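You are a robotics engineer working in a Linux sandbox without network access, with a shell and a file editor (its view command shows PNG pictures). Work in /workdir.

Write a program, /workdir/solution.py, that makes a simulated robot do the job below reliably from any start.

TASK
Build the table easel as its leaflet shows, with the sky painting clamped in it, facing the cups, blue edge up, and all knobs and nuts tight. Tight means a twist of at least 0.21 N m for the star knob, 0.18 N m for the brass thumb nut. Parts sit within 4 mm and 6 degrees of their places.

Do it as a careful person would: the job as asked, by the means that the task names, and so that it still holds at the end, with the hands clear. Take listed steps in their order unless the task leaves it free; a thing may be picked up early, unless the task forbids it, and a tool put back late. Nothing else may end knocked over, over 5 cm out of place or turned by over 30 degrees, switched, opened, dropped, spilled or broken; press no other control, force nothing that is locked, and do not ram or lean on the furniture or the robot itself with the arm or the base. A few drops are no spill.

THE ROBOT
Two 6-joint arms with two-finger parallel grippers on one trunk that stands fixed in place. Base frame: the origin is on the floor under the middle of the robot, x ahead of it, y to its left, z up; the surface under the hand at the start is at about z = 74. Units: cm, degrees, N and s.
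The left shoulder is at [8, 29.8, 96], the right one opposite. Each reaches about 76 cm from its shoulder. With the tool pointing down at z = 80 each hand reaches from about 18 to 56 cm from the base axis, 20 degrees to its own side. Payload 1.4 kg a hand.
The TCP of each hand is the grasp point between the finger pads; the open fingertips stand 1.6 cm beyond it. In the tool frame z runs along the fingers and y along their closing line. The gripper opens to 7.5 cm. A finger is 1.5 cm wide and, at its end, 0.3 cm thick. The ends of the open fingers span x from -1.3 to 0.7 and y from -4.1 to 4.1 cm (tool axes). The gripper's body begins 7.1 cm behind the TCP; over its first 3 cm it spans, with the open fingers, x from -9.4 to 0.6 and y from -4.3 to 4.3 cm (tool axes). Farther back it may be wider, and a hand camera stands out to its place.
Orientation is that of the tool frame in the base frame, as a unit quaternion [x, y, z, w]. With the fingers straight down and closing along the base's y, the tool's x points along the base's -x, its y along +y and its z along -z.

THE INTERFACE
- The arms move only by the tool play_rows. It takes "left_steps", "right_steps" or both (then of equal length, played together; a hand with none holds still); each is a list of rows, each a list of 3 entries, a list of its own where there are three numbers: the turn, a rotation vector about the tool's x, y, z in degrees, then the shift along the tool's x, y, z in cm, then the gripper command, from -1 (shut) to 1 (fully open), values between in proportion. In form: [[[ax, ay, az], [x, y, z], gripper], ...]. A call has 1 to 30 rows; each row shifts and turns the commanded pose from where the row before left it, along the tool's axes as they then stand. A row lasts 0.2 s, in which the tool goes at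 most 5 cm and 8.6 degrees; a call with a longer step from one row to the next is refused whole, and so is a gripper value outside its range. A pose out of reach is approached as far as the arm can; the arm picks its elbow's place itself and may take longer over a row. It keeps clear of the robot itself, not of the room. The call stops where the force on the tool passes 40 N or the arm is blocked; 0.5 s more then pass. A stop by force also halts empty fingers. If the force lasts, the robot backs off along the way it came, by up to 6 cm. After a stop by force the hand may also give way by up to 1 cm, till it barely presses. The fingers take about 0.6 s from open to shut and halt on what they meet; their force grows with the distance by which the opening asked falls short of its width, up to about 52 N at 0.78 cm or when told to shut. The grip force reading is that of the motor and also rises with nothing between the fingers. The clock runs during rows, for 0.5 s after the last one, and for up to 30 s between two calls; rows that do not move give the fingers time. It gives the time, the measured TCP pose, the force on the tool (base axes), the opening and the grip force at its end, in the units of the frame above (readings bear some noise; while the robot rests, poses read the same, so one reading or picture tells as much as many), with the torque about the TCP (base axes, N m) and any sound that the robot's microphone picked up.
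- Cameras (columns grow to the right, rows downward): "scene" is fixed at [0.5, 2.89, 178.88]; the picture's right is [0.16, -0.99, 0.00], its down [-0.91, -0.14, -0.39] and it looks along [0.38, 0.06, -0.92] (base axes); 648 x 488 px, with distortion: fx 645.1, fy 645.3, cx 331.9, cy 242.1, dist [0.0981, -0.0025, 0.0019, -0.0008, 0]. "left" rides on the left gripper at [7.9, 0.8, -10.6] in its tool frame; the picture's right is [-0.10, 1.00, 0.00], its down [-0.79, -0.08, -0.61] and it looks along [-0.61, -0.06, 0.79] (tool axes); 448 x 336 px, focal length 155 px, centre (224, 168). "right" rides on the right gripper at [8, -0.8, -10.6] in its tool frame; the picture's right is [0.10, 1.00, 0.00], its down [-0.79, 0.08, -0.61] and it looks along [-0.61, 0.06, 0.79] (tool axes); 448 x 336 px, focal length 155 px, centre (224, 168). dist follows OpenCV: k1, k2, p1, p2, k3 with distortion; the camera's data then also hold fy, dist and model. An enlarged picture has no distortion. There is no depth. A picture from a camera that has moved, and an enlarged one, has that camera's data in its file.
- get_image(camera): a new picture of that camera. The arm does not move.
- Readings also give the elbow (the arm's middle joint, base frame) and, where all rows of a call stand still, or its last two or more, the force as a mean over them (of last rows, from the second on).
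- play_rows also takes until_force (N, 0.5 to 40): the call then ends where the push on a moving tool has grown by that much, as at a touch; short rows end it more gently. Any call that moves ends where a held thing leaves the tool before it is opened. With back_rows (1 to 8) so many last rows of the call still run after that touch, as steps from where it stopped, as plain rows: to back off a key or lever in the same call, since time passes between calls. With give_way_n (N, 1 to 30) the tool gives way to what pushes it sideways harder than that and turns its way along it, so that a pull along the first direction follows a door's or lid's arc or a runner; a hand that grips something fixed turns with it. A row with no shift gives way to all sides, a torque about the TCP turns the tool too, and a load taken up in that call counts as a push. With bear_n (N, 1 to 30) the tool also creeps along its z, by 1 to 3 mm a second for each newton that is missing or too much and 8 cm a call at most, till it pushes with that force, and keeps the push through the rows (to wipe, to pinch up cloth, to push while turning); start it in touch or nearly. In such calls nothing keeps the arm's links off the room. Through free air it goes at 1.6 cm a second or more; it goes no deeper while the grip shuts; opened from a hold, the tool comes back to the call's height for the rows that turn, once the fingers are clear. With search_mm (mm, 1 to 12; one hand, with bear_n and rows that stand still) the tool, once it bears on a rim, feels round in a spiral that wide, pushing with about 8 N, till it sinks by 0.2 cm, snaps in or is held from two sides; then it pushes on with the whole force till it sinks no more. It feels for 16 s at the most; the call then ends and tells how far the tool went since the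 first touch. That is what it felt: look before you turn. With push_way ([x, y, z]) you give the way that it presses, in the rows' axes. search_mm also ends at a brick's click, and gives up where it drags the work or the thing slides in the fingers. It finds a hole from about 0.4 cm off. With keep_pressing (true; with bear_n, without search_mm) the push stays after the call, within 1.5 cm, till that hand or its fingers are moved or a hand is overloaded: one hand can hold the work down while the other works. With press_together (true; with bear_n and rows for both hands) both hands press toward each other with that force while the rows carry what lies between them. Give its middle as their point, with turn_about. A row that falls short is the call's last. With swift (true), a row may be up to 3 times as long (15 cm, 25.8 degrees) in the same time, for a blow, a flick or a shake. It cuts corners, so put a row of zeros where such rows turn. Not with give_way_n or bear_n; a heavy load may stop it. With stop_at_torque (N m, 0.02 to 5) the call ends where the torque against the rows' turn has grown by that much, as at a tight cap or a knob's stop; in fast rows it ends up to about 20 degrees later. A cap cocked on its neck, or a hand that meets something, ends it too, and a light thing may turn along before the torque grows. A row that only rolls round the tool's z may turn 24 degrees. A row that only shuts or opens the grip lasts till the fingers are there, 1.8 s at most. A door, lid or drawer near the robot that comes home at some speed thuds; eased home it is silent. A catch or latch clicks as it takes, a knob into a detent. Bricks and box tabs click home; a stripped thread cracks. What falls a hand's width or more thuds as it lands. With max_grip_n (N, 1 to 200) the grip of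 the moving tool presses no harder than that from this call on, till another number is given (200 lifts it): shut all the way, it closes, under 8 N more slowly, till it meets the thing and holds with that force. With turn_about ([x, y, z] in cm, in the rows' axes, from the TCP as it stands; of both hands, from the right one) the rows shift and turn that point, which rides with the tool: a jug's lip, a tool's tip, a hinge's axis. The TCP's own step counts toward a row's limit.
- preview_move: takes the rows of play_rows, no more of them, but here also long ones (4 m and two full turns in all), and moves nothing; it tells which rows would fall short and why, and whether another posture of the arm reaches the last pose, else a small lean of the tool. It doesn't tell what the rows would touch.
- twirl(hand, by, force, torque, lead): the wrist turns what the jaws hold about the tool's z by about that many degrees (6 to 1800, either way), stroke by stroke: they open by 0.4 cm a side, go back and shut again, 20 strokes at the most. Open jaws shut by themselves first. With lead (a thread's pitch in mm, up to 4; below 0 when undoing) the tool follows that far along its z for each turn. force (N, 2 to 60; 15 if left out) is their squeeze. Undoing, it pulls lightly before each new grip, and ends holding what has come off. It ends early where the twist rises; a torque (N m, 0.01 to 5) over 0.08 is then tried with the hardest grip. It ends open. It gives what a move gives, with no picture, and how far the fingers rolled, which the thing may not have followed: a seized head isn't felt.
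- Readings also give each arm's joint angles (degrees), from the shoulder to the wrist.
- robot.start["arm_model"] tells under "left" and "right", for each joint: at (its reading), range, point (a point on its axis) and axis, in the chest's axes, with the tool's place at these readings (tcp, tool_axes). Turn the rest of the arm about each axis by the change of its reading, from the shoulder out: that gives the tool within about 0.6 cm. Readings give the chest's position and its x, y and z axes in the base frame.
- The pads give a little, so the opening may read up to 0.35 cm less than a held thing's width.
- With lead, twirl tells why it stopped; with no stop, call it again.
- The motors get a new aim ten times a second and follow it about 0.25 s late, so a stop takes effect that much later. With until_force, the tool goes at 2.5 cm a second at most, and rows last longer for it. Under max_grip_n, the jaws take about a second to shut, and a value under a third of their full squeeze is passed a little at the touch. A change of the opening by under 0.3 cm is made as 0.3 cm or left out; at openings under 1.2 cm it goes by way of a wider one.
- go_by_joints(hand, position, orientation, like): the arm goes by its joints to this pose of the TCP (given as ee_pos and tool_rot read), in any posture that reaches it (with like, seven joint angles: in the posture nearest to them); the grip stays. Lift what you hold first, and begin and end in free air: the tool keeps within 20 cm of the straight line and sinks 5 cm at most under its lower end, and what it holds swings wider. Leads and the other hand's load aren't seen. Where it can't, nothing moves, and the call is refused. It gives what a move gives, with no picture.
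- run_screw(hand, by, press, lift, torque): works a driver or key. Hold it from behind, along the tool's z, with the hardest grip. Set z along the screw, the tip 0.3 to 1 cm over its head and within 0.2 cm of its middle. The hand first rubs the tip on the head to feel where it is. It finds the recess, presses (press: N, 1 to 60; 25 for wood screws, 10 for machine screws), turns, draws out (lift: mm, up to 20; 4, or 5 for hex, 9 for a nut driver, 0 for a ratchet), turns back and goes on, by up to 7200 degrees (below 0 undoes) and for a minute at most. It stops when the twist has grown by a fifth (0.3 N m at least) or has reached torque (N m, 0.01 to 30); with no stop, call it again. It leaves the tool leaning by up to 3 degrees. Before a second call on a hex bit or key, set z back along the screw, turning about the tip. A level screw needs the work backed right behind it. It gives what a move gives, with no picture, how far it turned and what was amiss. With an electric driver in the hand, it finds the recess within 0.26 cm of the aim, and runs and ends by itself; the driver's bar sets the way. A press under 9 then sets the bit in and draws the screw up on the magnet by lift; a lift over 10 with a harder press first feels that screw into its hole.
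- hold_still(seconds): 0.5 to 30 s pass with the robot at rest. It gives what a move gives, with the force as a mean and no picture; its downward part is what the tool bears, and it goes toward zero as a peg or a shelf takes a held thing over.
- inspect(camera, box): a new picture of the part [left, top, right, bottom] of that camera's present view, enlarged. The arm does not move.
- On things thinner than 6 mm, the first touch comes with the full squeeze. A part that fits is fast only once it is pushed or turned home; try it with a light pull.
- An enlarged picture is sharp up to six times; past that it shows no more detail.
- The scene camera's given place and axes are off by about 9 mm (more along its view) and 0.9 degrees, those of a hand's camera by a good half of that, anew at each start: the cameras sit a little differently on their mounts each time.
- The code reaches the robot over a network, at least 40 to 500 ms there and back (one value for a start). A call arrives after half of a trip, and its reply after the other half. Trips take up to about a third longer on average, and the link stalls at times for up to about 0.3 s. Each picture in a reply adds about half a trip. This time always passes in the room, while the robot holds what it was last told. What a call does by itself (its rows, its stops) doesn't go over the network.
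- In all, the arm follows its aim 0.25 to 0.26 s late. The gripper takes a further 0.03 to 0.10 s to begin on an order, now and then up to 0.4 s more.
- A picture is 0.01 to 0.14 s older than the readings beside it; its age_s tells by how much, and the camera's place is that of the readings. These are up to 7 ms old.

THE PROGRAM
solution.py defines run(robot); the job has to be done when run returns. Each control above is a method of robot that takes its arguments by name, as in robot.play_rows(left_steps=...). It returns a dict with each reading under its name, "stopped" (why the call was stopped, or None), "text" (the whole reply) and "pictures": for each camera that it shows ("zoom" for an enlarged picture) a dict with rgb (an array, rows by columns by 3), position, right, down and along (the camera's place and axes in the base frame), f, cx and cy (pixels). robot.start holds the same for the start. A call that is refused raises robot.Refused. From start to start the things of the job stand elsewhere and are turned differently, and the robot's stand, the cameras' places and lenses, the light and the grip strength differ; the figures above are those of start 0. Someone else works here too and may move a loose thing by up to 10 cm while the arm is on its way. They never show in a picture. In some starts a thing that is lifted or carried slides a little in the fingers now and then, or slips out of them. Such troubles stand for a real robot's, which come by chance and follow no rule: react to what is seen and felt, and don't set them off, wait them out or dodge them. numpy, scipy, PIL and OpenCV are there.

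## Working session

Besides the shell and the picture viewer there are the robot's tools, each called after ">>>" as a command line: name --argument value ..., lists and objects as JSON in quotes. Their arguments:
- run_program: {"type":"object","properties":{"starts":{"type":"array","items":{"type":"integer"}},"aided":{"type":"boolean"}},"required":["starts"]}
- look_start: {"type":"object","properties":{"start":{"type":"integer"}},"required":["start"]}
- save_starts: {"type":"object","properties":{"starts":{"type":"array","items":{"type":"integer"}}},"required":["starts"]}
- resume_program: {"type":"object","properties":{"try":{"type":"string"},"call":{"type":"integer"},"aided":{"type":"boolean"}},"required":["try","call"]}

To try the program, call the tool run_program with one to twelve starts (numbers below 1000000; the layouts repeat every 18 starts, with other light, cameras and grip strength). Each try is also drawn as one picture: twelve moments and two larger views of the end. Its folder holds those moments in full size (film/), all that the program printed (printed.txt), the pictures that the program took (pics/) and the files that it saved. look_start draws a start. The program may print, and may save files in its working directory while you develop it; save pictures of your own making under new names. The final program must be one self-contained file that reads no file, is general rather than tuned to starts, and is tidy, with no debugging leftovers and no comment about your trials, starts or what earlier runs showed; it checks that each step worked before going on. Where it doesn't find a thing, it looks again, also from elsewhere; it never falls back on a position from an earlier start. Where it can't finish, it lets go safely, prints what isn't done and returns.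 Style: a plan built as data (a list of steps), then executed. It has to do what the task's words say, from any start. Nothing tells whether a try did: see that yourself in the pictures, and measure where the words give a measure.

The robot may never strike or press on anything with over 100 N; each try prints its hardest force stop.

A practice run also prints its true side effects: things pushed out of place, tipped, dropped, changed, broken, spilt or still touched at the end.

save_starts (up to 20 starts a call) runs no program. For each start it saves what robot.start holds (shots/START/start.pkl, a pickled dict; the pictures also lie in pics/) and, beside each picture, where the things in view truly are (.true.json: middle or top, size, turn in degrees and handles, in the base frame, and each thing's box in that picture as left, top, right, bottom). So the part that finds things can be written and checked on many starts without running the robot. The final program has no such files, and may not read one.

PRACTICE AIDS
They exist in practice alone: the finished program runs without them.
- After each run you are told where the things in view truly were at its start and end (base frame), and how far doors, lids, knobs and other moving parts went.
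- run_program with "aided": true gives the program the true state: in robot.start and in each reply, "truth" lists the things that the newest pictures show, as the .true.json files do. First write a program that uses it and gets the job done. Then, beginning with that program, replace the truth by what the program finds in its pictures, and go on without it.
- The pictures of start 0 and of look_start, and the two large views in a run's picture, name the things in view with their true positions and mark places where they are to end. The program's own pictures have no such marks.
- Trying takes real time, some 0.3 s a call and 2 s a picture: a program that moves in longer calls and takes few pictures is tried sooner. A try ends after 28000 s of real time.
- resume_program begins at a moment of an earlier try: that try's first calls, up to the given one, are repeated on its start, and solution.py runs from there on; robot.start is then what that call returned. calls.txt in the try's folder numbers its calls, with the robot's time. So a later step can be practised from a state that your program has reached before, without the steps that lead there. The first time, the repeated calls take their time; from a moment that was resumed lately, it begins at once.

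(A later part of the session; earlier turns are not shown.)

```bash
cd /workdir; cat src/h_shop.py src/i_grasp.py
```

```text
# ---------------------------------------------------------------- the robot and what it knows

class Trouble(Exception):
    """A step did not go as it should."""


TREMOR = np.array([0.45, 0.45, 0.55, 0.7, 0.7, 0.7])
LYING = play((0, 0, 1), (1, 1, 0))


def read_pose(reply, side):
    return pose(Rotation.from_quat(reply[side + "_tool_rot"]).as_matrix(), reply[side + "_ee_pos"])


def row(A, B, grip):
    step = untwist(inv(A) @ B)
    return [np.degrees(step[:3]).round(4).tolist(), step[3:].round(4).tolist(), grip]


def paced(poses, cm, degrees):
    """Rows' poses along a finely given way, with a gentle start and end."""
    lengths = np.cumsum([0] + [max(far / cm, angle / degrees, 1e-6) for far, angle in map(gap_between, poses, poses[1:])])
    n = math.ceil(lengths[-1] + 2) if lengths[-1] > 1 else 1
    speeds = np.minimum(np.minimum(np.arange(n) + 1, n - np.arange(n)) / 3, 1)
    marks = np.interp(np.cumsum(speeds) / speeds.sum() * lengths[-1], lengths, np.arange(len(poses)))
    return [blend(poses[k], poses[k + 1], m - k) for m in marks for k in [min(int(m), len(poses) - 2)]]


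class Shop:
    """Moves the arms, takes pictures and keeps the model of the table in step with them."""

    def __init__(self, robot):
        start = robot.start
        self.robot, self.rng, self.doubt = robot, np.random.default_rng(0), Doubt()
        self.things, self.fixtures = [], [Body("robot", STAND, np.eye(4))]
        self.scene = Body("camera", None, picture_pose(start["pictures"]["scene"]))
        self.doubt.reset(self.scene, play(0.7, 0.8))
        self.arms, self.lenses = [], {"scene": start["pictures"]["scene"]}
        for side in SIDE:
            arm = Arm(side, inv(read_pose(start, side)) @ picture_pose(start["pictures"][side]))
            arm.reading = arm.aim = read_pose(start, side)
            self.doubt.reset(arm, np.eye(ERRORS))
            self.doubt.reset(arm.camera, play(0.35, 0.4))
            self.arms.append(arm)
            self.lenses[side] = start["pictures"][side]
        self.read(start)

    def read(self, reply):
        for arm in self.arms:
            far, angle = gap_between(arm.reading, read_pose(reply, arm.side))
            arm.reading, arm.gap = read_pose(reply, arm.side), reply[arm.side + "_finger_gap"]
            self.doubt.fade(arm, math.exp(-far / 25 - angle / 50 - (0.06 if far > 0.03 else 0)))
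            arm.update()
        return reply

    def other(self, arm):
        return self.arms[1 - self.arms.index(arm)]

    def obstacles(self, arm, but=()):
        things = [thing for thing in self.things if arm.load not in thing.chain() and thing not in but]
        return things + self.fixtures + self.other(arm).bodies()

    def add(self, kind, T, doubt):
        thing = Body(kind, SHAPES[kind], T)
        self.things.append(thing)
        self.doubt.reset(thing, doubt)
        return thing

    # -- moving

    def play(self, arm, aims, **options):
        """Play rows through these commanded poses; tells why they stopped, if they did."""
        for k in range(0, len(aims), 30):
            some = aims[k:k + 30]
            rows = [row(A, B, arm.grip) for A, B in zip([arm.aim] + some, some)]
            reply = self.read(self.robot.play_rows(**{arm.side + "_steps": rows}, **options))
            arm.aim = arm.reading if reply["stopped"] else some[-1]
            note("play", arm.side, len(rows), options, reply)
            if reply["stopped"]:
                return reply["stopped"]
        return None

    def reading_for(self, arm, T):
        q = arm.joints_for(T)
        if slack(q) < -0.5:
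            raise Trouble("a pose is out of the %s arm's reach" % arm.side)
        return forward(arm.side, q)

    def glide(self, arm, T, cm=1.0, degrees=4.0, **options):
        """Move the tool straight to T."""
        way = [arm.aim] + line_of(arm.aim, self.reading_for(arm, T), 50, 50)
        return self.play(arm, paced(way, cm, degrees), **options)

    def shaken(self, arm, aims, sizes):
        """The aims with a tremor of the joints laid over them, which undoes their friction."""
        return [forward(arm.side, inverse(arm.side, aim) + (-1) ** k * size * TREMOR) for k, (aim, size) in enumerate(zip(aims, sizes))]

    def settle(self, arm, T, cm=1.0, close=0.07):
        """Move the tool straight to T through free air, and make up for what it falls short."""
        for trust in (1.0, 0.7, 0.6):
            goal = self.reading_for(arm, T)
            aims = paced([arm.aim, goal], cm, 4.0) + self.shaken(arm, [goal] * 9, np.linspace(1, 0, 9))
            if self.play(arm, aims) or gap_between(arm.aim, arm.reading)[0] > 2:
                raise Trouble("the %s hand was stopped" % arm.side)
            arm.aim = blend(arm.aim, arm.reading, trust)
            far, angle = gap_between(arm.tool.T, T)
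            if far < close and angle < 6 * close:
                return
        if far > 0.5:
            raise Trouble("the %s hand falls short" % arm.side)

    def travel(self, arm, T):
        """Bring the tool to T round all that is in the way."""
        goal = inverse(arm.side, self.reading_for(arm, T))
        way = find_way(arm, goal, self.obstacles(arm), self.rng)
        if way is None:
            raise Trouble("there is no free way for the %s arm" % arm.side)
        arm.aim = arm.reading
        aims = []
        for a, b in zip(way, way[1:]):
            poses = [forward(arm.side, q) for q in [a] + between(a, b, 1.5)]
            aims += paced(poses, *((3.5, 7.5) if arm.load is None else (2.5, 6.0)))
        if self.play(arm, aims) or gap_between(arm.reading, arm.aim)[0] > 3:
            raise Trouble("the %s arm was held up on its way" % arm.side)

    def open(self, arm, gap):
        arm.grip = float(np.clip(gap / 3.75 - 1, -1, 1))
        self.play(arm, [arm.aim])

    def shut(self, arm, force):
        arm.grip = -1.0
        self.play(arm, [arm.aim] * 2, max_grip_n=force)

    # -- looking

    def shoot(self, arm=None, around=None):
        """A picture of an arm's camera or of the scene camera; an enlarged one of the points around, if given."""
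        name, camera = (arm.side, arm.camera) if arm else ("scene", self.scene)
        if around is None:
            return View(self.robot.get_image(camera=name)["pictures"][name], camera)
        lens = self.lenses[name]
        size = np.array(lens["rgb"].shape[1::-1])
        Q = apply(inv(camera.T), around)
        U = np.clip(Q[:, :2] / np.maximum(Q[:, 2:], 1) * lens["f"] + (lens["cx"], lens["cy"]), 0, size)
        half = size / 2 * np.clip(((np.ptp(U, axis=0) + 16) / size).max(), 0.22, 1)
        middle = np.clip((U.min(0) + U.max(0)) / 2, half, size - half)
        box = np.r_[middle - half, middle + half].round().astype(int).tolist()
        return View(self.robot.inspect(camera=name, box=box)["pictures"]["zoom"], camera)

    def screens(self):
        return self.things + self.fixtures[:1] + [body for arm in self.arms for body in arm.bodies()]

    def supports(self, views, bodies):
        """For each body, the share of its visible edge that the views confirm, and how many points that is."""
        screens, shares = self.screens(), {}
        for body in bodies:
            each = np.array([view.support(body, screens) for view in views])
            shares[body] = (each[:, 0] @ each[:, 1] / max(1, each[:, 1].sum()), int(each[:, 1].sum()))
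        return shares

    def study(self, views, targets=None):
        """Bring the model into line with these pictures. Returns the supports of the things in view."""
        arms = [arm for arm in self.arms if any(view.camera is arm.camera for view in views)]
        screens = self.screens()
        if targets is None:
            targets = [thing for thing in self.things if any(len(view.visible(thing, screens)[0]) >= 8 for view in views)]
        for attempt in range(2):
            nodes = {node for body in targets + [view.camera for view in views] for node in body.chain()}
            bodies = [key for key in self.doubt.spans if key in nodes]
            free, gain = self.doubt.freedom(bodies, [arm for arm in self.arms if arm in arms or arm.tool in nodes])
            before = {body: body.local for body in free}
            a, spread = fit(views, targets, free, screens, rng=self.rng)
            if attempt == 0:
                shares = self.supports(views, targets)
            for body, local in before.items():
                body.local = local
            good = [body for body in targets if shares[body][0] > 0.4]
            if len(good) == len(targets) or attempt == 1:
                self.doubt.accept(gain, a, spread)
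            if len(good) in (0, len(targets)):
                break
            targets = good
        note("study", views, shares, self)
        return shares

    def look(self, arm, around=None):
        for thing in self.things:
            if thing.parent is None:
                self.doubt.widen(thing, LYING * [0.1, 0.03, 0.03])
        return self.study([self.shoot(arm)] + ([] if around is None else [self.shoot(arm, around)]))


# ---------------------------------------------------------------- choosing how to hold a part

class Grasp:
    """The tool in a part's axes, the part's width between the pads, the opening to come with, and a cost."""

    def __init__(self, pose, width, opening, cost):
        self.pose, self.width, self.opening, self.cost = pose, width, opening, cost


def pinch(point, pitch, level, depth=0.7):
    """The tool with the point between its pads, depth beyond the TCP, raised or lowered till the fingers reach the level."""
    G = tool_at(point, 0, pitch) @ shift(-0.1, 0, -depth)
    return shift(z=level - apply(G, FINGERS[1].corners)[:, 2].min()) @ G


def across(width, opening, places, level, pitches, extra=0):
    """Grasps across a part that lies along x, from both of its ends' sides; the first place and pitch are the best."""
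    return [Grasp(turn(Z, yaw) @ pinch((x, 0, 0), pitch, level), width, opening,
                  extra + abs(x - places[0]) / 4 + abs(pitch - pitches[0]) / 30)
            for yaw in (0, 180) for x in places for pitch in pitches]


def about(width, opening, level, pitches, extra=0):
    """Grasps of a round part; the first pitch is the best."""
    return [Grasp(pinch((0, 0, 0), pitch, level), width, opening, extra + abs(pitch - pitches[0]) / 20) for pitch in pitches]


def moved(T, grasps):
    return [Grasp(T @ g.pose, g.width, g.opening, g.cost) for g in grasps]


def turns(step):
    return np.array([turn(Z, angle) for angle in range(0, 360, step)])


ROUND, TWO_WAYS, ONE_WAY = turns(15), turns(180), turns(360)
LAID = turn(X, 90) @ turn(Z, 90)
Handling = collections.namedtuple("Handling", "turns squeeze grasps")
HANDLING = {
    "base": Handling(ONE_WAY, 60, moved(shift(0, STUD_Y, BOARD), across(4, 5.6, (0,), 0.6, (0, 15, -15, 30)))),
    "beam": Handling(TWO_WAYS, 60, across(4, 5.0, (0,), 1.4, (0, 15, 30, -15))[:4]),
    "knob": Handling(ROUND, 60, about(3.05, 4.4, 0.25, (0, 15, 30, 45))),
    "upright": Handling(TWO_WAYS, 60, [Grasp(LAID @ pinch((z, 0, 0), pitch, -0.55), 1.8, 2.6, abs(z - 9) / 3 + abs(pitch + 20) / 15)
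                                       for z in (9, 11, 13) for pitch in (-30, -20, -12, 0)]),
    "peg": Handling(ROUND, 60, about(1.4, 2.8, 3.05, (-30, -42, -20, -10, 0, 15, 30, 45))),
    "ledge": Handling(ONE_WAY, 60, across(5.6, 6.8, (-8.9,), 0.2, (47, 43, 51)) + across(5.6, 6.8, (0, -4), 0.3, (0, 20, -20))),
    "painting": Handling(ONE_WAY, 30, across(1.8, 3.4, (0, -4), 11.2, (20, 32, 45)) + across(1.8, 3.4, (-7.5,), 11.0, (45, 60), 2)),
    "clamp": Handling(ONE_WAY, 60, across(5.8, 7.0, (0, -3, -5.5), 0.3, (15, 0, 30, 45))),
    "rail": Handling(TWO_WAYS, 60, across(2.4, 3.8, (0, -2.5, -5), 0.2, (15, 0, 30, 45))[:12]),
    "nut": Handling(ROUND, 60, about(2.6, 4.0, 0.3, (25, 35, 45, 12, 0))),
    "cup": Handling(ROUND, 12, about(4.2, 5.8, 1.6, (30, 45, 15, 0))),
}
NUDGE, YIELDING = 0.9, ("beam", "upright", "ledge", "clamp", "rail", "knob", "nut", "cup")
LIFT = np.array([shift(z=height) for height in (4.5, 2, 0)])
Option = collections.namedtuple("Option", "cost arm grasp pose")


def strain(arm, tools):
    """How hard runs of tool poses (along the last axis but two) are on the arm; infinite where it can't do them."""
    q = inverse(arm.side, tools)
    lens = (tools @ arm.camera.local[:, 3])[..., :3]
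    barred = (STAND.distance(lens.reshape(-1, 3)).reshape(lens.shape[:-1]) < 1.5) | (lens[..., 2] < TABLE + 1.2)
    least = np.where(barred, -1, slack(q)).min(-1)
    return np.where(least < 0, np.inf, np.maximum(0, 30 - least) ** 2 / 120 + np.abs(q[..., -1, 4:]) @ (1 / 90, 1 / 200))


def ease(arm, held, kind, poses, offsets):
    """The cost of this grasp for each of the part's poses and each of its like turns, obstacles aside."""
    return strain(arm, offsets @ (poses[..., None, :, :] @ HANDLING[kind].turns @ held.pose)[..., None, :, :])


def only_nudges(arm, qs, gap, obstacles):
    """Whether the fingertips go free, so that their sloping backs at most edge a loose part aside."""
    firm = [body for body in obstacles if body.parent or body.kind not in YIELDING]
    tips = np.vstack([cloud[cloud[:, 2] > 0.8] + (0, way * gap / 2, 0) for way, cloud in FINGER_CLOUDS.items()])
    tips = np.vstack([apply(arm.tool_of(links(arm.side, q)), tips) for q in qs])
    return clearance(tips, obstacles, floor=0) > 0.15 and arm.room(qs, gap, firm, floor=TABLE - 0.6) > 0


def best_turn(arm, held, kind, T, offsets, obstacles):
    """The best of the like turns of a part at T for this grasp, with the hand going through the offsets."""
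    best, costs = Option(math.inf, arm, held, None), ease(arm, held, kind, T, offsets)
    for k in np.argsort(costs):
        if costs[k] >= best.cost:
            break
        qs = [arm.joints_for(offset @ T @ HANDLING[kind].turns[k] @ held.pose, 1) for offset in offsets]
        if slack(np.array(qs)).min() < 2:
            continue
        room = arm.room(qs[-1:], held.opening, obstacles, floor=TABLE - 0.6)
        if room > -NUDGE:
            room = min(room, arm.room(qs[:-1], held.opening, obstacles, floor=TABLE - 0.6))
        cost = costs[k] + 4 * max(0, 0.7 - room)
        if cost < best.cost and (room > 0 or room > -NUDGE and only_nudges(arm, qs, held.opening, obstacles)):
            best = Option(cost, arm, held, T @ HANDLING[kind].turns[k])
    return best


def options(arms, kind, T, offsets, obstacles):
    """For each arm and grasp that can serve, the best way to hold a part at T."""
    found = (best_turn(arm, held, kind, T, offsets, obstacles) for arm in arms for held in HANDLING[kind].grasps)
    return {(option.arm, option.grasp): option for option in found if option.pose is not None}


def best_pair(picks, puts):
    """The cost, pick and put of the best grasp that serves at both ends."""
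    pairs = [(picks[key].cost + puts[key].cost + key[1].cost, picks[key], puts[key]) for key in picks if key in puts]
    return min(pairs, key=lambda pair: pair[0], default=(math.inf, None, None))
```

```bash
cd /workdir; cat src/j_work.py
```

```text
# ---------------------------------------------------------------- handling the parts

Seat = collections.namedtuple("Seat", "kind pose way depth bite posts")
RELAY = 8.0
FIRM = Body("table", None, np.eye(4))
REST = {"upright": shift(0, -13.1, 0.9) @ turn(X, -90)}
APRON = Shape().box(both(14), (-10, 8), (0, 30))
IN_HAND = play((0.6, 1.5, 0.6), (0.15, 0.06, 0.15))
FOOT = BOARD + BEAM - SOCKET


def reach_of(body, margin=0.6):
    """The corners of a box round the body."""
    lo, hi = body.bounds()
    return box_corners(lo - margin, hi + margin)


def box_corners(lo, hi):
    return np.array(list(itertools.product(*zip(lo, hi))))


def way_in(seat, base):
    """The offsets through which a part comes to its seat."""
    return np.array([shift(*(base[:3, :3] @ seat.way * out)) for out in np.linspace(seat.depth + 1.2, 0, 3 + int(seat.depth / 5))])


def spin_of(T):
    return turn(Z, heading(T))


def is_small(part):
    return np.ptp(part.shape.corners, axis=0).max() < 6


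class Builder(Shop):

    def __init__(self, robot):
        super().__init__(robot)
        self.base, self.posts = None, {}

    def park(self, arm):
        self.travel(arm, forward(arm.side, (70 * SIDE[arm.side], 0, 82, 75, 0, 0)))

    def engage(self, arm):
        if abs(self.other(arm).tool.T[1, 3]) < 45:
            self.park(self.other(arm))

    def fixed_things(self, but=()):
        return [thing for thing in self.things if thing not in but] + self.fixtures

    def site(self, seat, out=0.0):
        """Where the seat's part belongs when it is this far out of its seat, going by how the uprights truly stand."""
        T = shift(*(seat.way * out)) @ seat.pose
        height = min(T[2, 3] - FOOT, POST_TIP)
        posts = [(k, self.posts[k]) for k in seat.posts if k in self.posts]
        if posts:
            off = np.array([apply(post.local, (0, 0, height)) - (k * POST_X, STUD_Y, FOOT + height) for k, post in posts])
            yaw = math.degrees((off[1, 1] - off[0, 1]) / (2 * POST_X)) if len(off) == 2 else wrap(heading(posts[0][1].local), 180)
            T = shift(*off.mean(0)) @ turn(Z, yaw, (np.mean(seat.posts) * POST_X, STUD_Y, 0)) @ T
        return self.base.T @ T

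    def puts(self, seat, obstacles):
        return options(self.arms, seat.kind, self.site(seat), way_in(seat, self.base.T), obstacles)

    def picks(self, part, obstacles):
        return options(self.arms, part.kind, part.T, LIFT, [body for body in obstacles if part not in body.chain()])

    def loose(self, kind=None):
        return [thing for thing in self.things if thing.parent is None and thing is not self.base and kind in (None, thing.kind)]

    def free_spots(self, part, poses, obstacles, margin):
        """Which of the poses leave the margin between the part and the obstacles."""
        cloud = part.shape.cloud(2.0)
        P = (poses[:, None, :3, :3] @ cloud[:, :, None])[..., 0] + poses[:, None, :3, 3]
        return distances(P.reshape(-1, 3), obstacles).reshape(len(poses), -1).min(1) > margin

    def plan_relay(self, part, puts, now, then):
        """A pick and a put on the table, after which the part can be taken with one of the grasps of puts."""
        now, then = ([body for body in bodies if body is not part] for bodies in (now, then))
        picks = self.picks(part, now)
        if not picks or not puts:
            return math.inf, None, None
        rest = REST.get(part.kind, np.eye(4))
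        yaws = range(0, 360 // len(HANDLING[part.kind].turns), 15)
        spots = np.array([on_table(x, y, yaw) @ rest for x in range(21, 58, 3) for y in range(-39, 52, 3) for yaw in yaws])
        ends = []
        for keys in (picks, puts):
            best = sorted(keys, key=lambda key: keys[key].cost + key[1].cost)
            best = [key for arm in self.arms for key in [key for key in best if key[0] is arm][:4]]
            ends.append((best, np.array([keys[key].cost + key[1].cost + ease(*key, part.kind, spots, LIFT[::2]).min(1) for key in best])))
        costs = ends[0][1].min(0) + ends[1][1].min(0) + np.linalg.norm(spots[:, :3, 3] - part.T[:3, 3], axis=1) / 40
        order = np.argsort(costs)[:np.isfinite(costs).sum()]
        best, tried = (math.inf, None, None), 0
        for k in order[self.free_spots(part, spots[order], now + then + [self.apron()], 2.5)] if len(order) else []:
            if costs[k] > best[0] - 1 or tried > 60:
                break
            tried += 1
            give, take = (keys[each[:, k].argmin()] for keys, each in ends)
            put = best_turn(*give, part.kind, spots[k], LIFT, now)
            cost = picks[give].cost + put.cost + best_turn(*take, part.kind, spots[k], LIFT, then).cost + puts[take].cost
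            if cost + give[1].cost + take[1].cost < best[0]:
                best = (cost + give[1].cost + take[1].cost, picks[give], put)
        return best

    def apron(self):
        return Body("room", APRON, self.base.T)

    def plan_place(self, seats):
        """Where the easel had best stand for the work that is left: the cost, a pick and a put."""
        others = [body for body in self.fixed_things() if self.base not in body.chain()]
        parts = {kind: iter(self.loose(kind)) for kind in HANDLING}
        jobs = [(seat, self.picks(next(parts[seat.kind]), others)) for seat in seats]
        here, picks = self.base.T, self.picks(self.base, others)
        spots = np.array([on_table(x, y, yaw) for x in range(32, 47, 2) for y in range(-8, 27, 2) for yaw in range(-130, -49, 10)])
        spots = np.r_[[here], spots[self.free_spots(self.base, spots, others, 1.5)]]
        costs = 2 * np.min([np.full(len(spots), np.inf)] + [ease(*key, "base", spots, LIFT)[:, 0] for key in picks], 0) + 5
        costs[0] = 0

        def fetching(seat, key, found):
            return key[1].cost + (min(found[key].cost, RELAY) if key in found else RELAY + 20 * (seat.kind == "painting"))

        totals = costs.copy()
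        for seat, found in jobs:
            runs = np.array([shift(*(seat.way * out)) @ seat.pose for out in (seat.depth + 1.2, 0)])
            totals += np.minimum(40, np.min([fetching(seat, (arm, held), found) + strain(
                arm, spots[:, None, None] @ runs @ HANDLING[seat.kind].turns[::2, None] @ held.pose).min(1)
                for arm in self.arms for held in HANDLING[seat.kind].grasps], 0))
        best = (math.inf, None, None)
        for _ in range(12):
            k = totals.argmin()
            if totals[k] > best[0] - 3:
                break
            cost, pick, put = best_pair(picks, options(self.arms, "base", spots[k], LIFT, others)) if k else (0, None, None)
            cost += 5 * (k > 0)
            ghosts = [Body(thing.kind, thing.shape, spots[k] @ inv(here) @ thing.T, FIRM) for thing in self.things if self.base in thing.chain()]
            each = []
            for seat, found in jobs:
                if cost < best[0]:
                    puts = options(self.arms, seat.kind, spots[k] @ seat.pose, way_in(seat, spots[k]), others + ghosts)
                    each.append(min([40] + [put.cost + fetching(seat, key, found) for key, put in puts.items()]))
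                    cost += each[-1]
                    ghosts.append(Body(seat.kind, SHAPES[seat.kind], spots[k] @ seat.pose, FIRM))
            note("place", fmt(spots[k]), round(totals[k], 1), round(cost, 1), np.round(each, 1))
            best = min(best, (cost, pick, put), key=lambda item: item[0])
            totals[np.r_[k == 0, np.abs(spots[1:] - spots[k])[:, :2].max(1) @ (10, 0, 0, 1) < 3]] = np.inf
        return best

    def put_down(self, arm, part, T):
        self.travel(arm, shift(z=4.5) @ T @ inv(part.local))
        self.doubt.widen(part, IN_HAND)
        self.align(arm, lambda: shift(z=1.0) @ T, None, 0.25)
        self.feed(arm, lambda height, aside: shift(z=height) @ T, 1.0, -0.15, 8)
        self.release(arm, arm.gap + 1.3, None, T, LYING * (1.5, 0.3, 0.3))
        self.withdraw(arm)
        self.look(arm)

    def shift_part(self, part, pick, put):
        self.pick(part, pick)
        self.put_down(pick.arm, part, put.pose)

    def clasp(self, arm, part, held):
        self.shut(arm, HANDLING[part.kind].squeeze)
        if abs(arm.gap - held.width + 0.1) > 0.45:
            raise Trouble("the fingers did not close on the %s" % part.kind)
        part.parent, part.local, arm.load = arm.tool, inv(held.pose), part
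        self.doubt.reset(part, IN_HAND)

    def pick(self, part, option):
        arm, held = option.arm, option.grasp
        G = inv(part.T) @ option.pose @ held.pose
        self.engage(arm)
        self.open(arm, held.opening)
        self.travel(arm, shift(z=4.5) @ part.T @ G)
        for height in (4.5, 1.8):
            self.settle(arm, shift(z=height) @ part.T @ G, close=0.2)
            shares = self.look(arm, reach_of(part) if is_small(part) and height < 3 else None)
            if shares.get(part, (0, 0))[0] < 0.45:
                raise Trouble("the %s is not where it was" % part.kind)
        self.settle(arm, shift(z=1.2) @ part.T @ G, close=0.15)
        self.settle(arm, part.T @ G, 0.5)
        self.clasp(arm, part, held)
        self.glide(arm, shift(z=4.5) @ arm.tool.T)
        self.look(arm, reach_of(part) if is_small(part) else None)
        note("lifted", fmt(held.pose @ part.local))

    def align(self, arm, goal, around=None, close=0.1):
        """Bring the held part to the pose that goal() tells, looking till the pictures agree."""
        part = arm.load
        for _ in range(2):
            self.settle(arm, goal() @ inv(part.local), close=close)
            self.look(arm, around and around())
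            far, angle = gap_between(part.T, goal())
            note("align", fmt(inv(goal()) @ part.T))
            if far < close and angle < 6 * close:
                return
        self.settle(arm, goal() @ inv(part.local), close=close)

    def out_of(self, seat, part):
        return float((inv(self.base.T)[:3, :3] @ (part.T - self.site(seat))[:3, 3]) @ seat.way)

    def jolt(self, size=1.0):
        """The easel may have slid, and its uprights swayed, under a touch."""
        self.doubt.widen(self.base, size * LYING * (1.5, 0.4, 0.4))
        for post in self.posts.values():
            self.doubt.widen(post, min(size, 1) * play((0.7, 0.7, 0.3)))

    def feed(self, arm, goal, start, end, rows, wiggle=0.0, **options):
        """Carry the held part from goal(start) to goal(end), trembling, and with its tip playing about by wiggle."""
        steps = np.arange(1, rows + 1)
        sizes = np.minimum(1, np.minimum(steps, rows - steps) / 3)
        asides = wiggle * sizes[:, None] * np.c_[np.sin(steps * np.pi / 3), 0.6 * np.sin(steps * np.pi / 7)]
        aims = [self.reading_for(arm, goal(start + (end - start) * min(1, k / (rows - 2)), aside) @ inv(arm.load.local))
                for k, aside in zip(steps, asides)]
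        return self.play(arm, self.shaken(arm, aims, 0.8 * sizes), **options)

    def insert(self, arm, seat, spin):
        part = arm.load
        level = part.kind == "peg"

        def mouth():
            return box_corners(*(apply(self.site(seat, seat.depth), (0, 0, 0)) + k * MOUTH[part.kind] for k in (-1, 1)))

        def goal(out, aside=(0, 0)):
            return self.site(seat, out) @ shift(*(trial + aside)) @ spin

        def check(size):
            self.jolt(size)
            self.look(arm, around and around())
            note("seen", round(self.out_of(seat, part), 2), fmt(inv(goal(0)) @ part.T), fmt(self.base.T))
            return self.out_of(seat, part)

        trial, around = TRIALS[0], mouth if part.kind in MOUTH else None
        self.travel(arm, goal(seat.depth + 1.2) @ inv(part.local))
        self.doubt.widen(part, IN_HAND)
        self.align(arm, lambda: goal(seat.depth + 1.2), around, 0.3)
        inside = seat.depth - seat.bite
        for trial in TRIALS:
            self.align(arm, lambda: goal(seat.depth + 0.35), around)
            self.feed(arm, goal, seat.depth + 0.35, inside, 30 if level else 10 + int(3 * seat.bite), 0.25 * level)
            note("entry", trial, inside, self.out_of(seat, part), fmt(inv(goal(0)) @ part.T))
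            if self.out_of(seat, part) > max(inside, 0) + 0.2 and not seat.posts:
                way = -inv(arm.tool.T)[:3, :3] @ self.base.T[:3, :3] @ seat.way
                self.play(arm, [arm.aim] * 3, bear_n=5, search_mm=4, push_way=way.round(3).tolist())
                arm.aim = arm.reading
                note("felt", self.out_of(seat, part), fmt(inv(goal(0)) @ part.T))
            out = check(1.0)
            if out < max(inside, 0) + (0.45 if level else 0.3):
                break
            self.glide(arm, shift(*(self.base.T[:3, :3] @ seat.way * (seat.depth + 0.6 - out))) @ arm.tool.T, 0.5)
        else:
            raise Trouble("the %s does not go in" % part.kind)
        trial = TRIALS[0]
        for _ in range(10):
            if out < 0.2:
                return
            stop = out - (1.3 if level else 5)
            stop = stop if stop > 0.4 else -0.2
            if level:
                stopped = self.feed(arm, goal, out, stop, 30, 0.2)
            else:
                arm.aim = arm.reading
                stopped = self.feed(arm, goal, out, stop, 6 + int(3 * (out - stop)), until_force=12)
            note("down", stopped and stopped[:40], self.out_of(seat, part), fmt(inv(goal(0)) @ part.T))
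            out = check(0.5)
            if stop < 0 and out < 0.35 and not level:
                return
        raise Trouble("the %s does not go home" % part.kind)

    def release(self, arm, gap, parent, T, doubt):
        part = arm.load
        self.open(arm, gap)
        arm.load, part.parent = None, parent
        part.place(T)
        self.doubt.reset(part, doubt)

    def withdraw(self, arm, far=4.0):
        """Draw the open hand off along the freest line."""
        T, best = arm.tool.T, (-math.inf, None)
        for way in (Z, -T[:3, 2], unit(Z - T[:3, 2]), -unit(T[:3, 2] * (1, 1, 0))):
            qs = [arm.joints_for(shift(*(way * d)) @ T, 1) for d in np.linspace(0, far, 5)[1:]]
            if min(map(slack, qs)) > 1:
                rooms = [arm.room([q], arm.gap, self.obstacles(arm), floor=TABLE - 1) for q in qs]
                best = max(best, (min(rooms) + 0.2 * rooms[-1], tuple(way)))
        if best[1] is None or self.glide(arm, shift(*(far * np.array(best[1]))) @ T):
            raise Trouble("the %s hand can't draw back" % arm.side)

    def best_stroke(self, seat, part):
        """The arm, grasp and range of turn that serve best for turning a knob or nut on its stud."""
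        best, obstacles, angles = (0, None), self.fixed_things([part]), np.arange(0, 360, 10)
        for arm, held in itertools.product(self.arms, HANDLING[part.kind].grasps):
            tools = np.array([[self.site(seat, out) @ turn(Z, angle) @ held.pose for out in (2.5, 0.1)] for angle in angles])
            free = np.isfinite(strain(arm, tools))
            for k in np.flatnonzero(free):
                qs = np.array([arm.joints_for(T, 1) for T in tools[k]])
                free[k] = np.all(slack(qs) > (2, 7)) and arm.room(qs, held.opening, obstacles) > 0.1
            for first in range(len(angles)):
                n = len(list(itertools.takewhile(bool, np.roll(free, -first))))
                span = min(10 * (n - 1), 170)
                worth = span / (1 + 0.15 * held.cost) + n / 10
                if span >= 30 and worth > best[0]:
                    middle = angles[first] + 5 * (n - 1)
                    best = (worth, (arm, held, middle + span / 2, middle - span / 2))
        if best[1] is None:
            raise Trouble("no hand can turn the %s" % part.kind)
        return best[1]

    def stroke(self, arm, seat, out, start, end, degrees, **options):
        """Turn the held knob or nut from one angle to another; tells the angle that it reached and why it stopped."""
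        angles = np.linspace(start, end, 2 + int((start - end) / 10))
        aims = [self.reading_for(arm, self.site(seat, out + (angle - start) / 3000) @ turn(Z, angle) @ inv(arm.load.local))
                for angle in angles]
        stopped = self.play(arm, paced(aims, 2.0, degrees), **options)
        return end + wrap(heading(inv(self.site(seat)) @ arm.load.T) - end - 120) + 120, stopped

    def tighten(self, seat, part):
        arm, held, start, end = self.best_stroke(seat, part)
        note("stroke", arm.side, fmt(held.pose), start, end)

        def at(angle, up=0.0):
            return self.site(seat, self.out_of(seat, part) + up) @ turn(Z, angle)

        self.engage(arm)
        self.open(arm, held.opening)
        self.travel(arm, at(start, 2.5) @ held.pose)
        self.look(arm, reach_of(part, 2))
        for stroke in range(60):
            self.settle(arm, at(start) @ held.pose, close=0.3)
            self.study([self.shoot(arm, reach_of(part, 3))])
            self.settle(arm, at(start) @ held.pose, close=0.15)
            out = self.out_of(seat, part)
            self.clasp(arm, part, held)
            reached, stopped = self.stroke(arm, seat, out, start, end, 7.0, stop_at_torque=0.15)
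            note("turned", stroke, round(out, 2), round(start - reached), stopped and stopped[:60], fmt(self.base.T), [t["centre"] + [t["yaw"]] for t in truths(self) if NAMES.get(t["name"]) == part.kind])
            if stopped:
                return
            self.release(arm, held.opening, self.base, self.site(seat, out), play(0, (0.02, 0.02, 0.1)))
            self.jolt(0.3)
            aims = [self.reading_for(arm, at(angle) @ held.pose) for angle in np.linspace(reached, start, 20)]
            self.play(arm, paced([arm.aim] + aims, 3, 8))
        self.withdraw(arm)


TRIALS = np.array([(0, 0), (0, 0)] + [(r * math.cos(a), r * math.sin(a)) for r in (0.1, 0.2) for a in np.radians([270, 90, 0, 180])])
MOUTH = {"knob": 3.0, "nut": 2.5, "peg": 2.5, "upright": 3.0, "cup": 3.5}
PEG_Z = FOOT + CROSS_HOLE
LEDGE_Z = PEG_Z + 0.7
CANVAS_Z = LEDGE_Z + LEDGE
SEATS = [Seat("beam", shift(0, STUD_Y, BOARD), Z, STUD_TOP - BOARD, 0.8, ())]
SEATS += [Seat("knob", shift(k * STUD_X, STUD_Y, BOARD + BEAM), Z, STUD_TOP - BOARD - BEAM, 1.0, ()) for k in (-1, 1)]
SEATS += [Seat("upright", shift(k * POST_X, STUD_Y, FOOT), Z, SOCKET, 0.8, ()) for k in (1, -1)]
SEATS += [Seat("peg", shift(k * POST_X, STUD_Y + PEG_SHANK - 0.9, PEG_Z) @ turn(X, 90), -Y, PEG_SHANK, 0.8, (k,)) for k in (1, -1)]
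SEATS += [Seat("ledge", shift(0, STUD_Y - LEDGE_Y, LEDGE_Z), Z, FOOT + POST_TIP - LEDGE_Z, 3.6, (-1, 1)),
          Seat("painting", shift(0, STUD_Y - 1.9, CANVAS_Z), Z, 1.8, 0.8, (-1, 1)),
          Seat("clamp", shift(0, STUD_Y - CLAMP_Y, CANVAS_Z + 12.3), Z, FOOT + POST_TIP - CANVAS_Z - 12.3, 4.0, (-1, 1)),
          Seat("rail", shift(0, STUD_Y, FOOT + POST_TOP), Z, POST_TIP - POST_TOP, 0.8, (-1, 1))]
SEATS += [Seat("nut", shift(k * POST_X, STUD_Y, FOOT + POST_TOP + 1.2), Z, POST_TIP - POST_TOP - 1.2, 0.9, (k,)) for k in (-1, 1)]
SEATS += [Seat("cup", shift(k * WELL_X, WELL_Y, BOARD - WELL_DEPTH), Z, WELL_DEPTH, 0.7, ()) for k in (-1, 1)]
```

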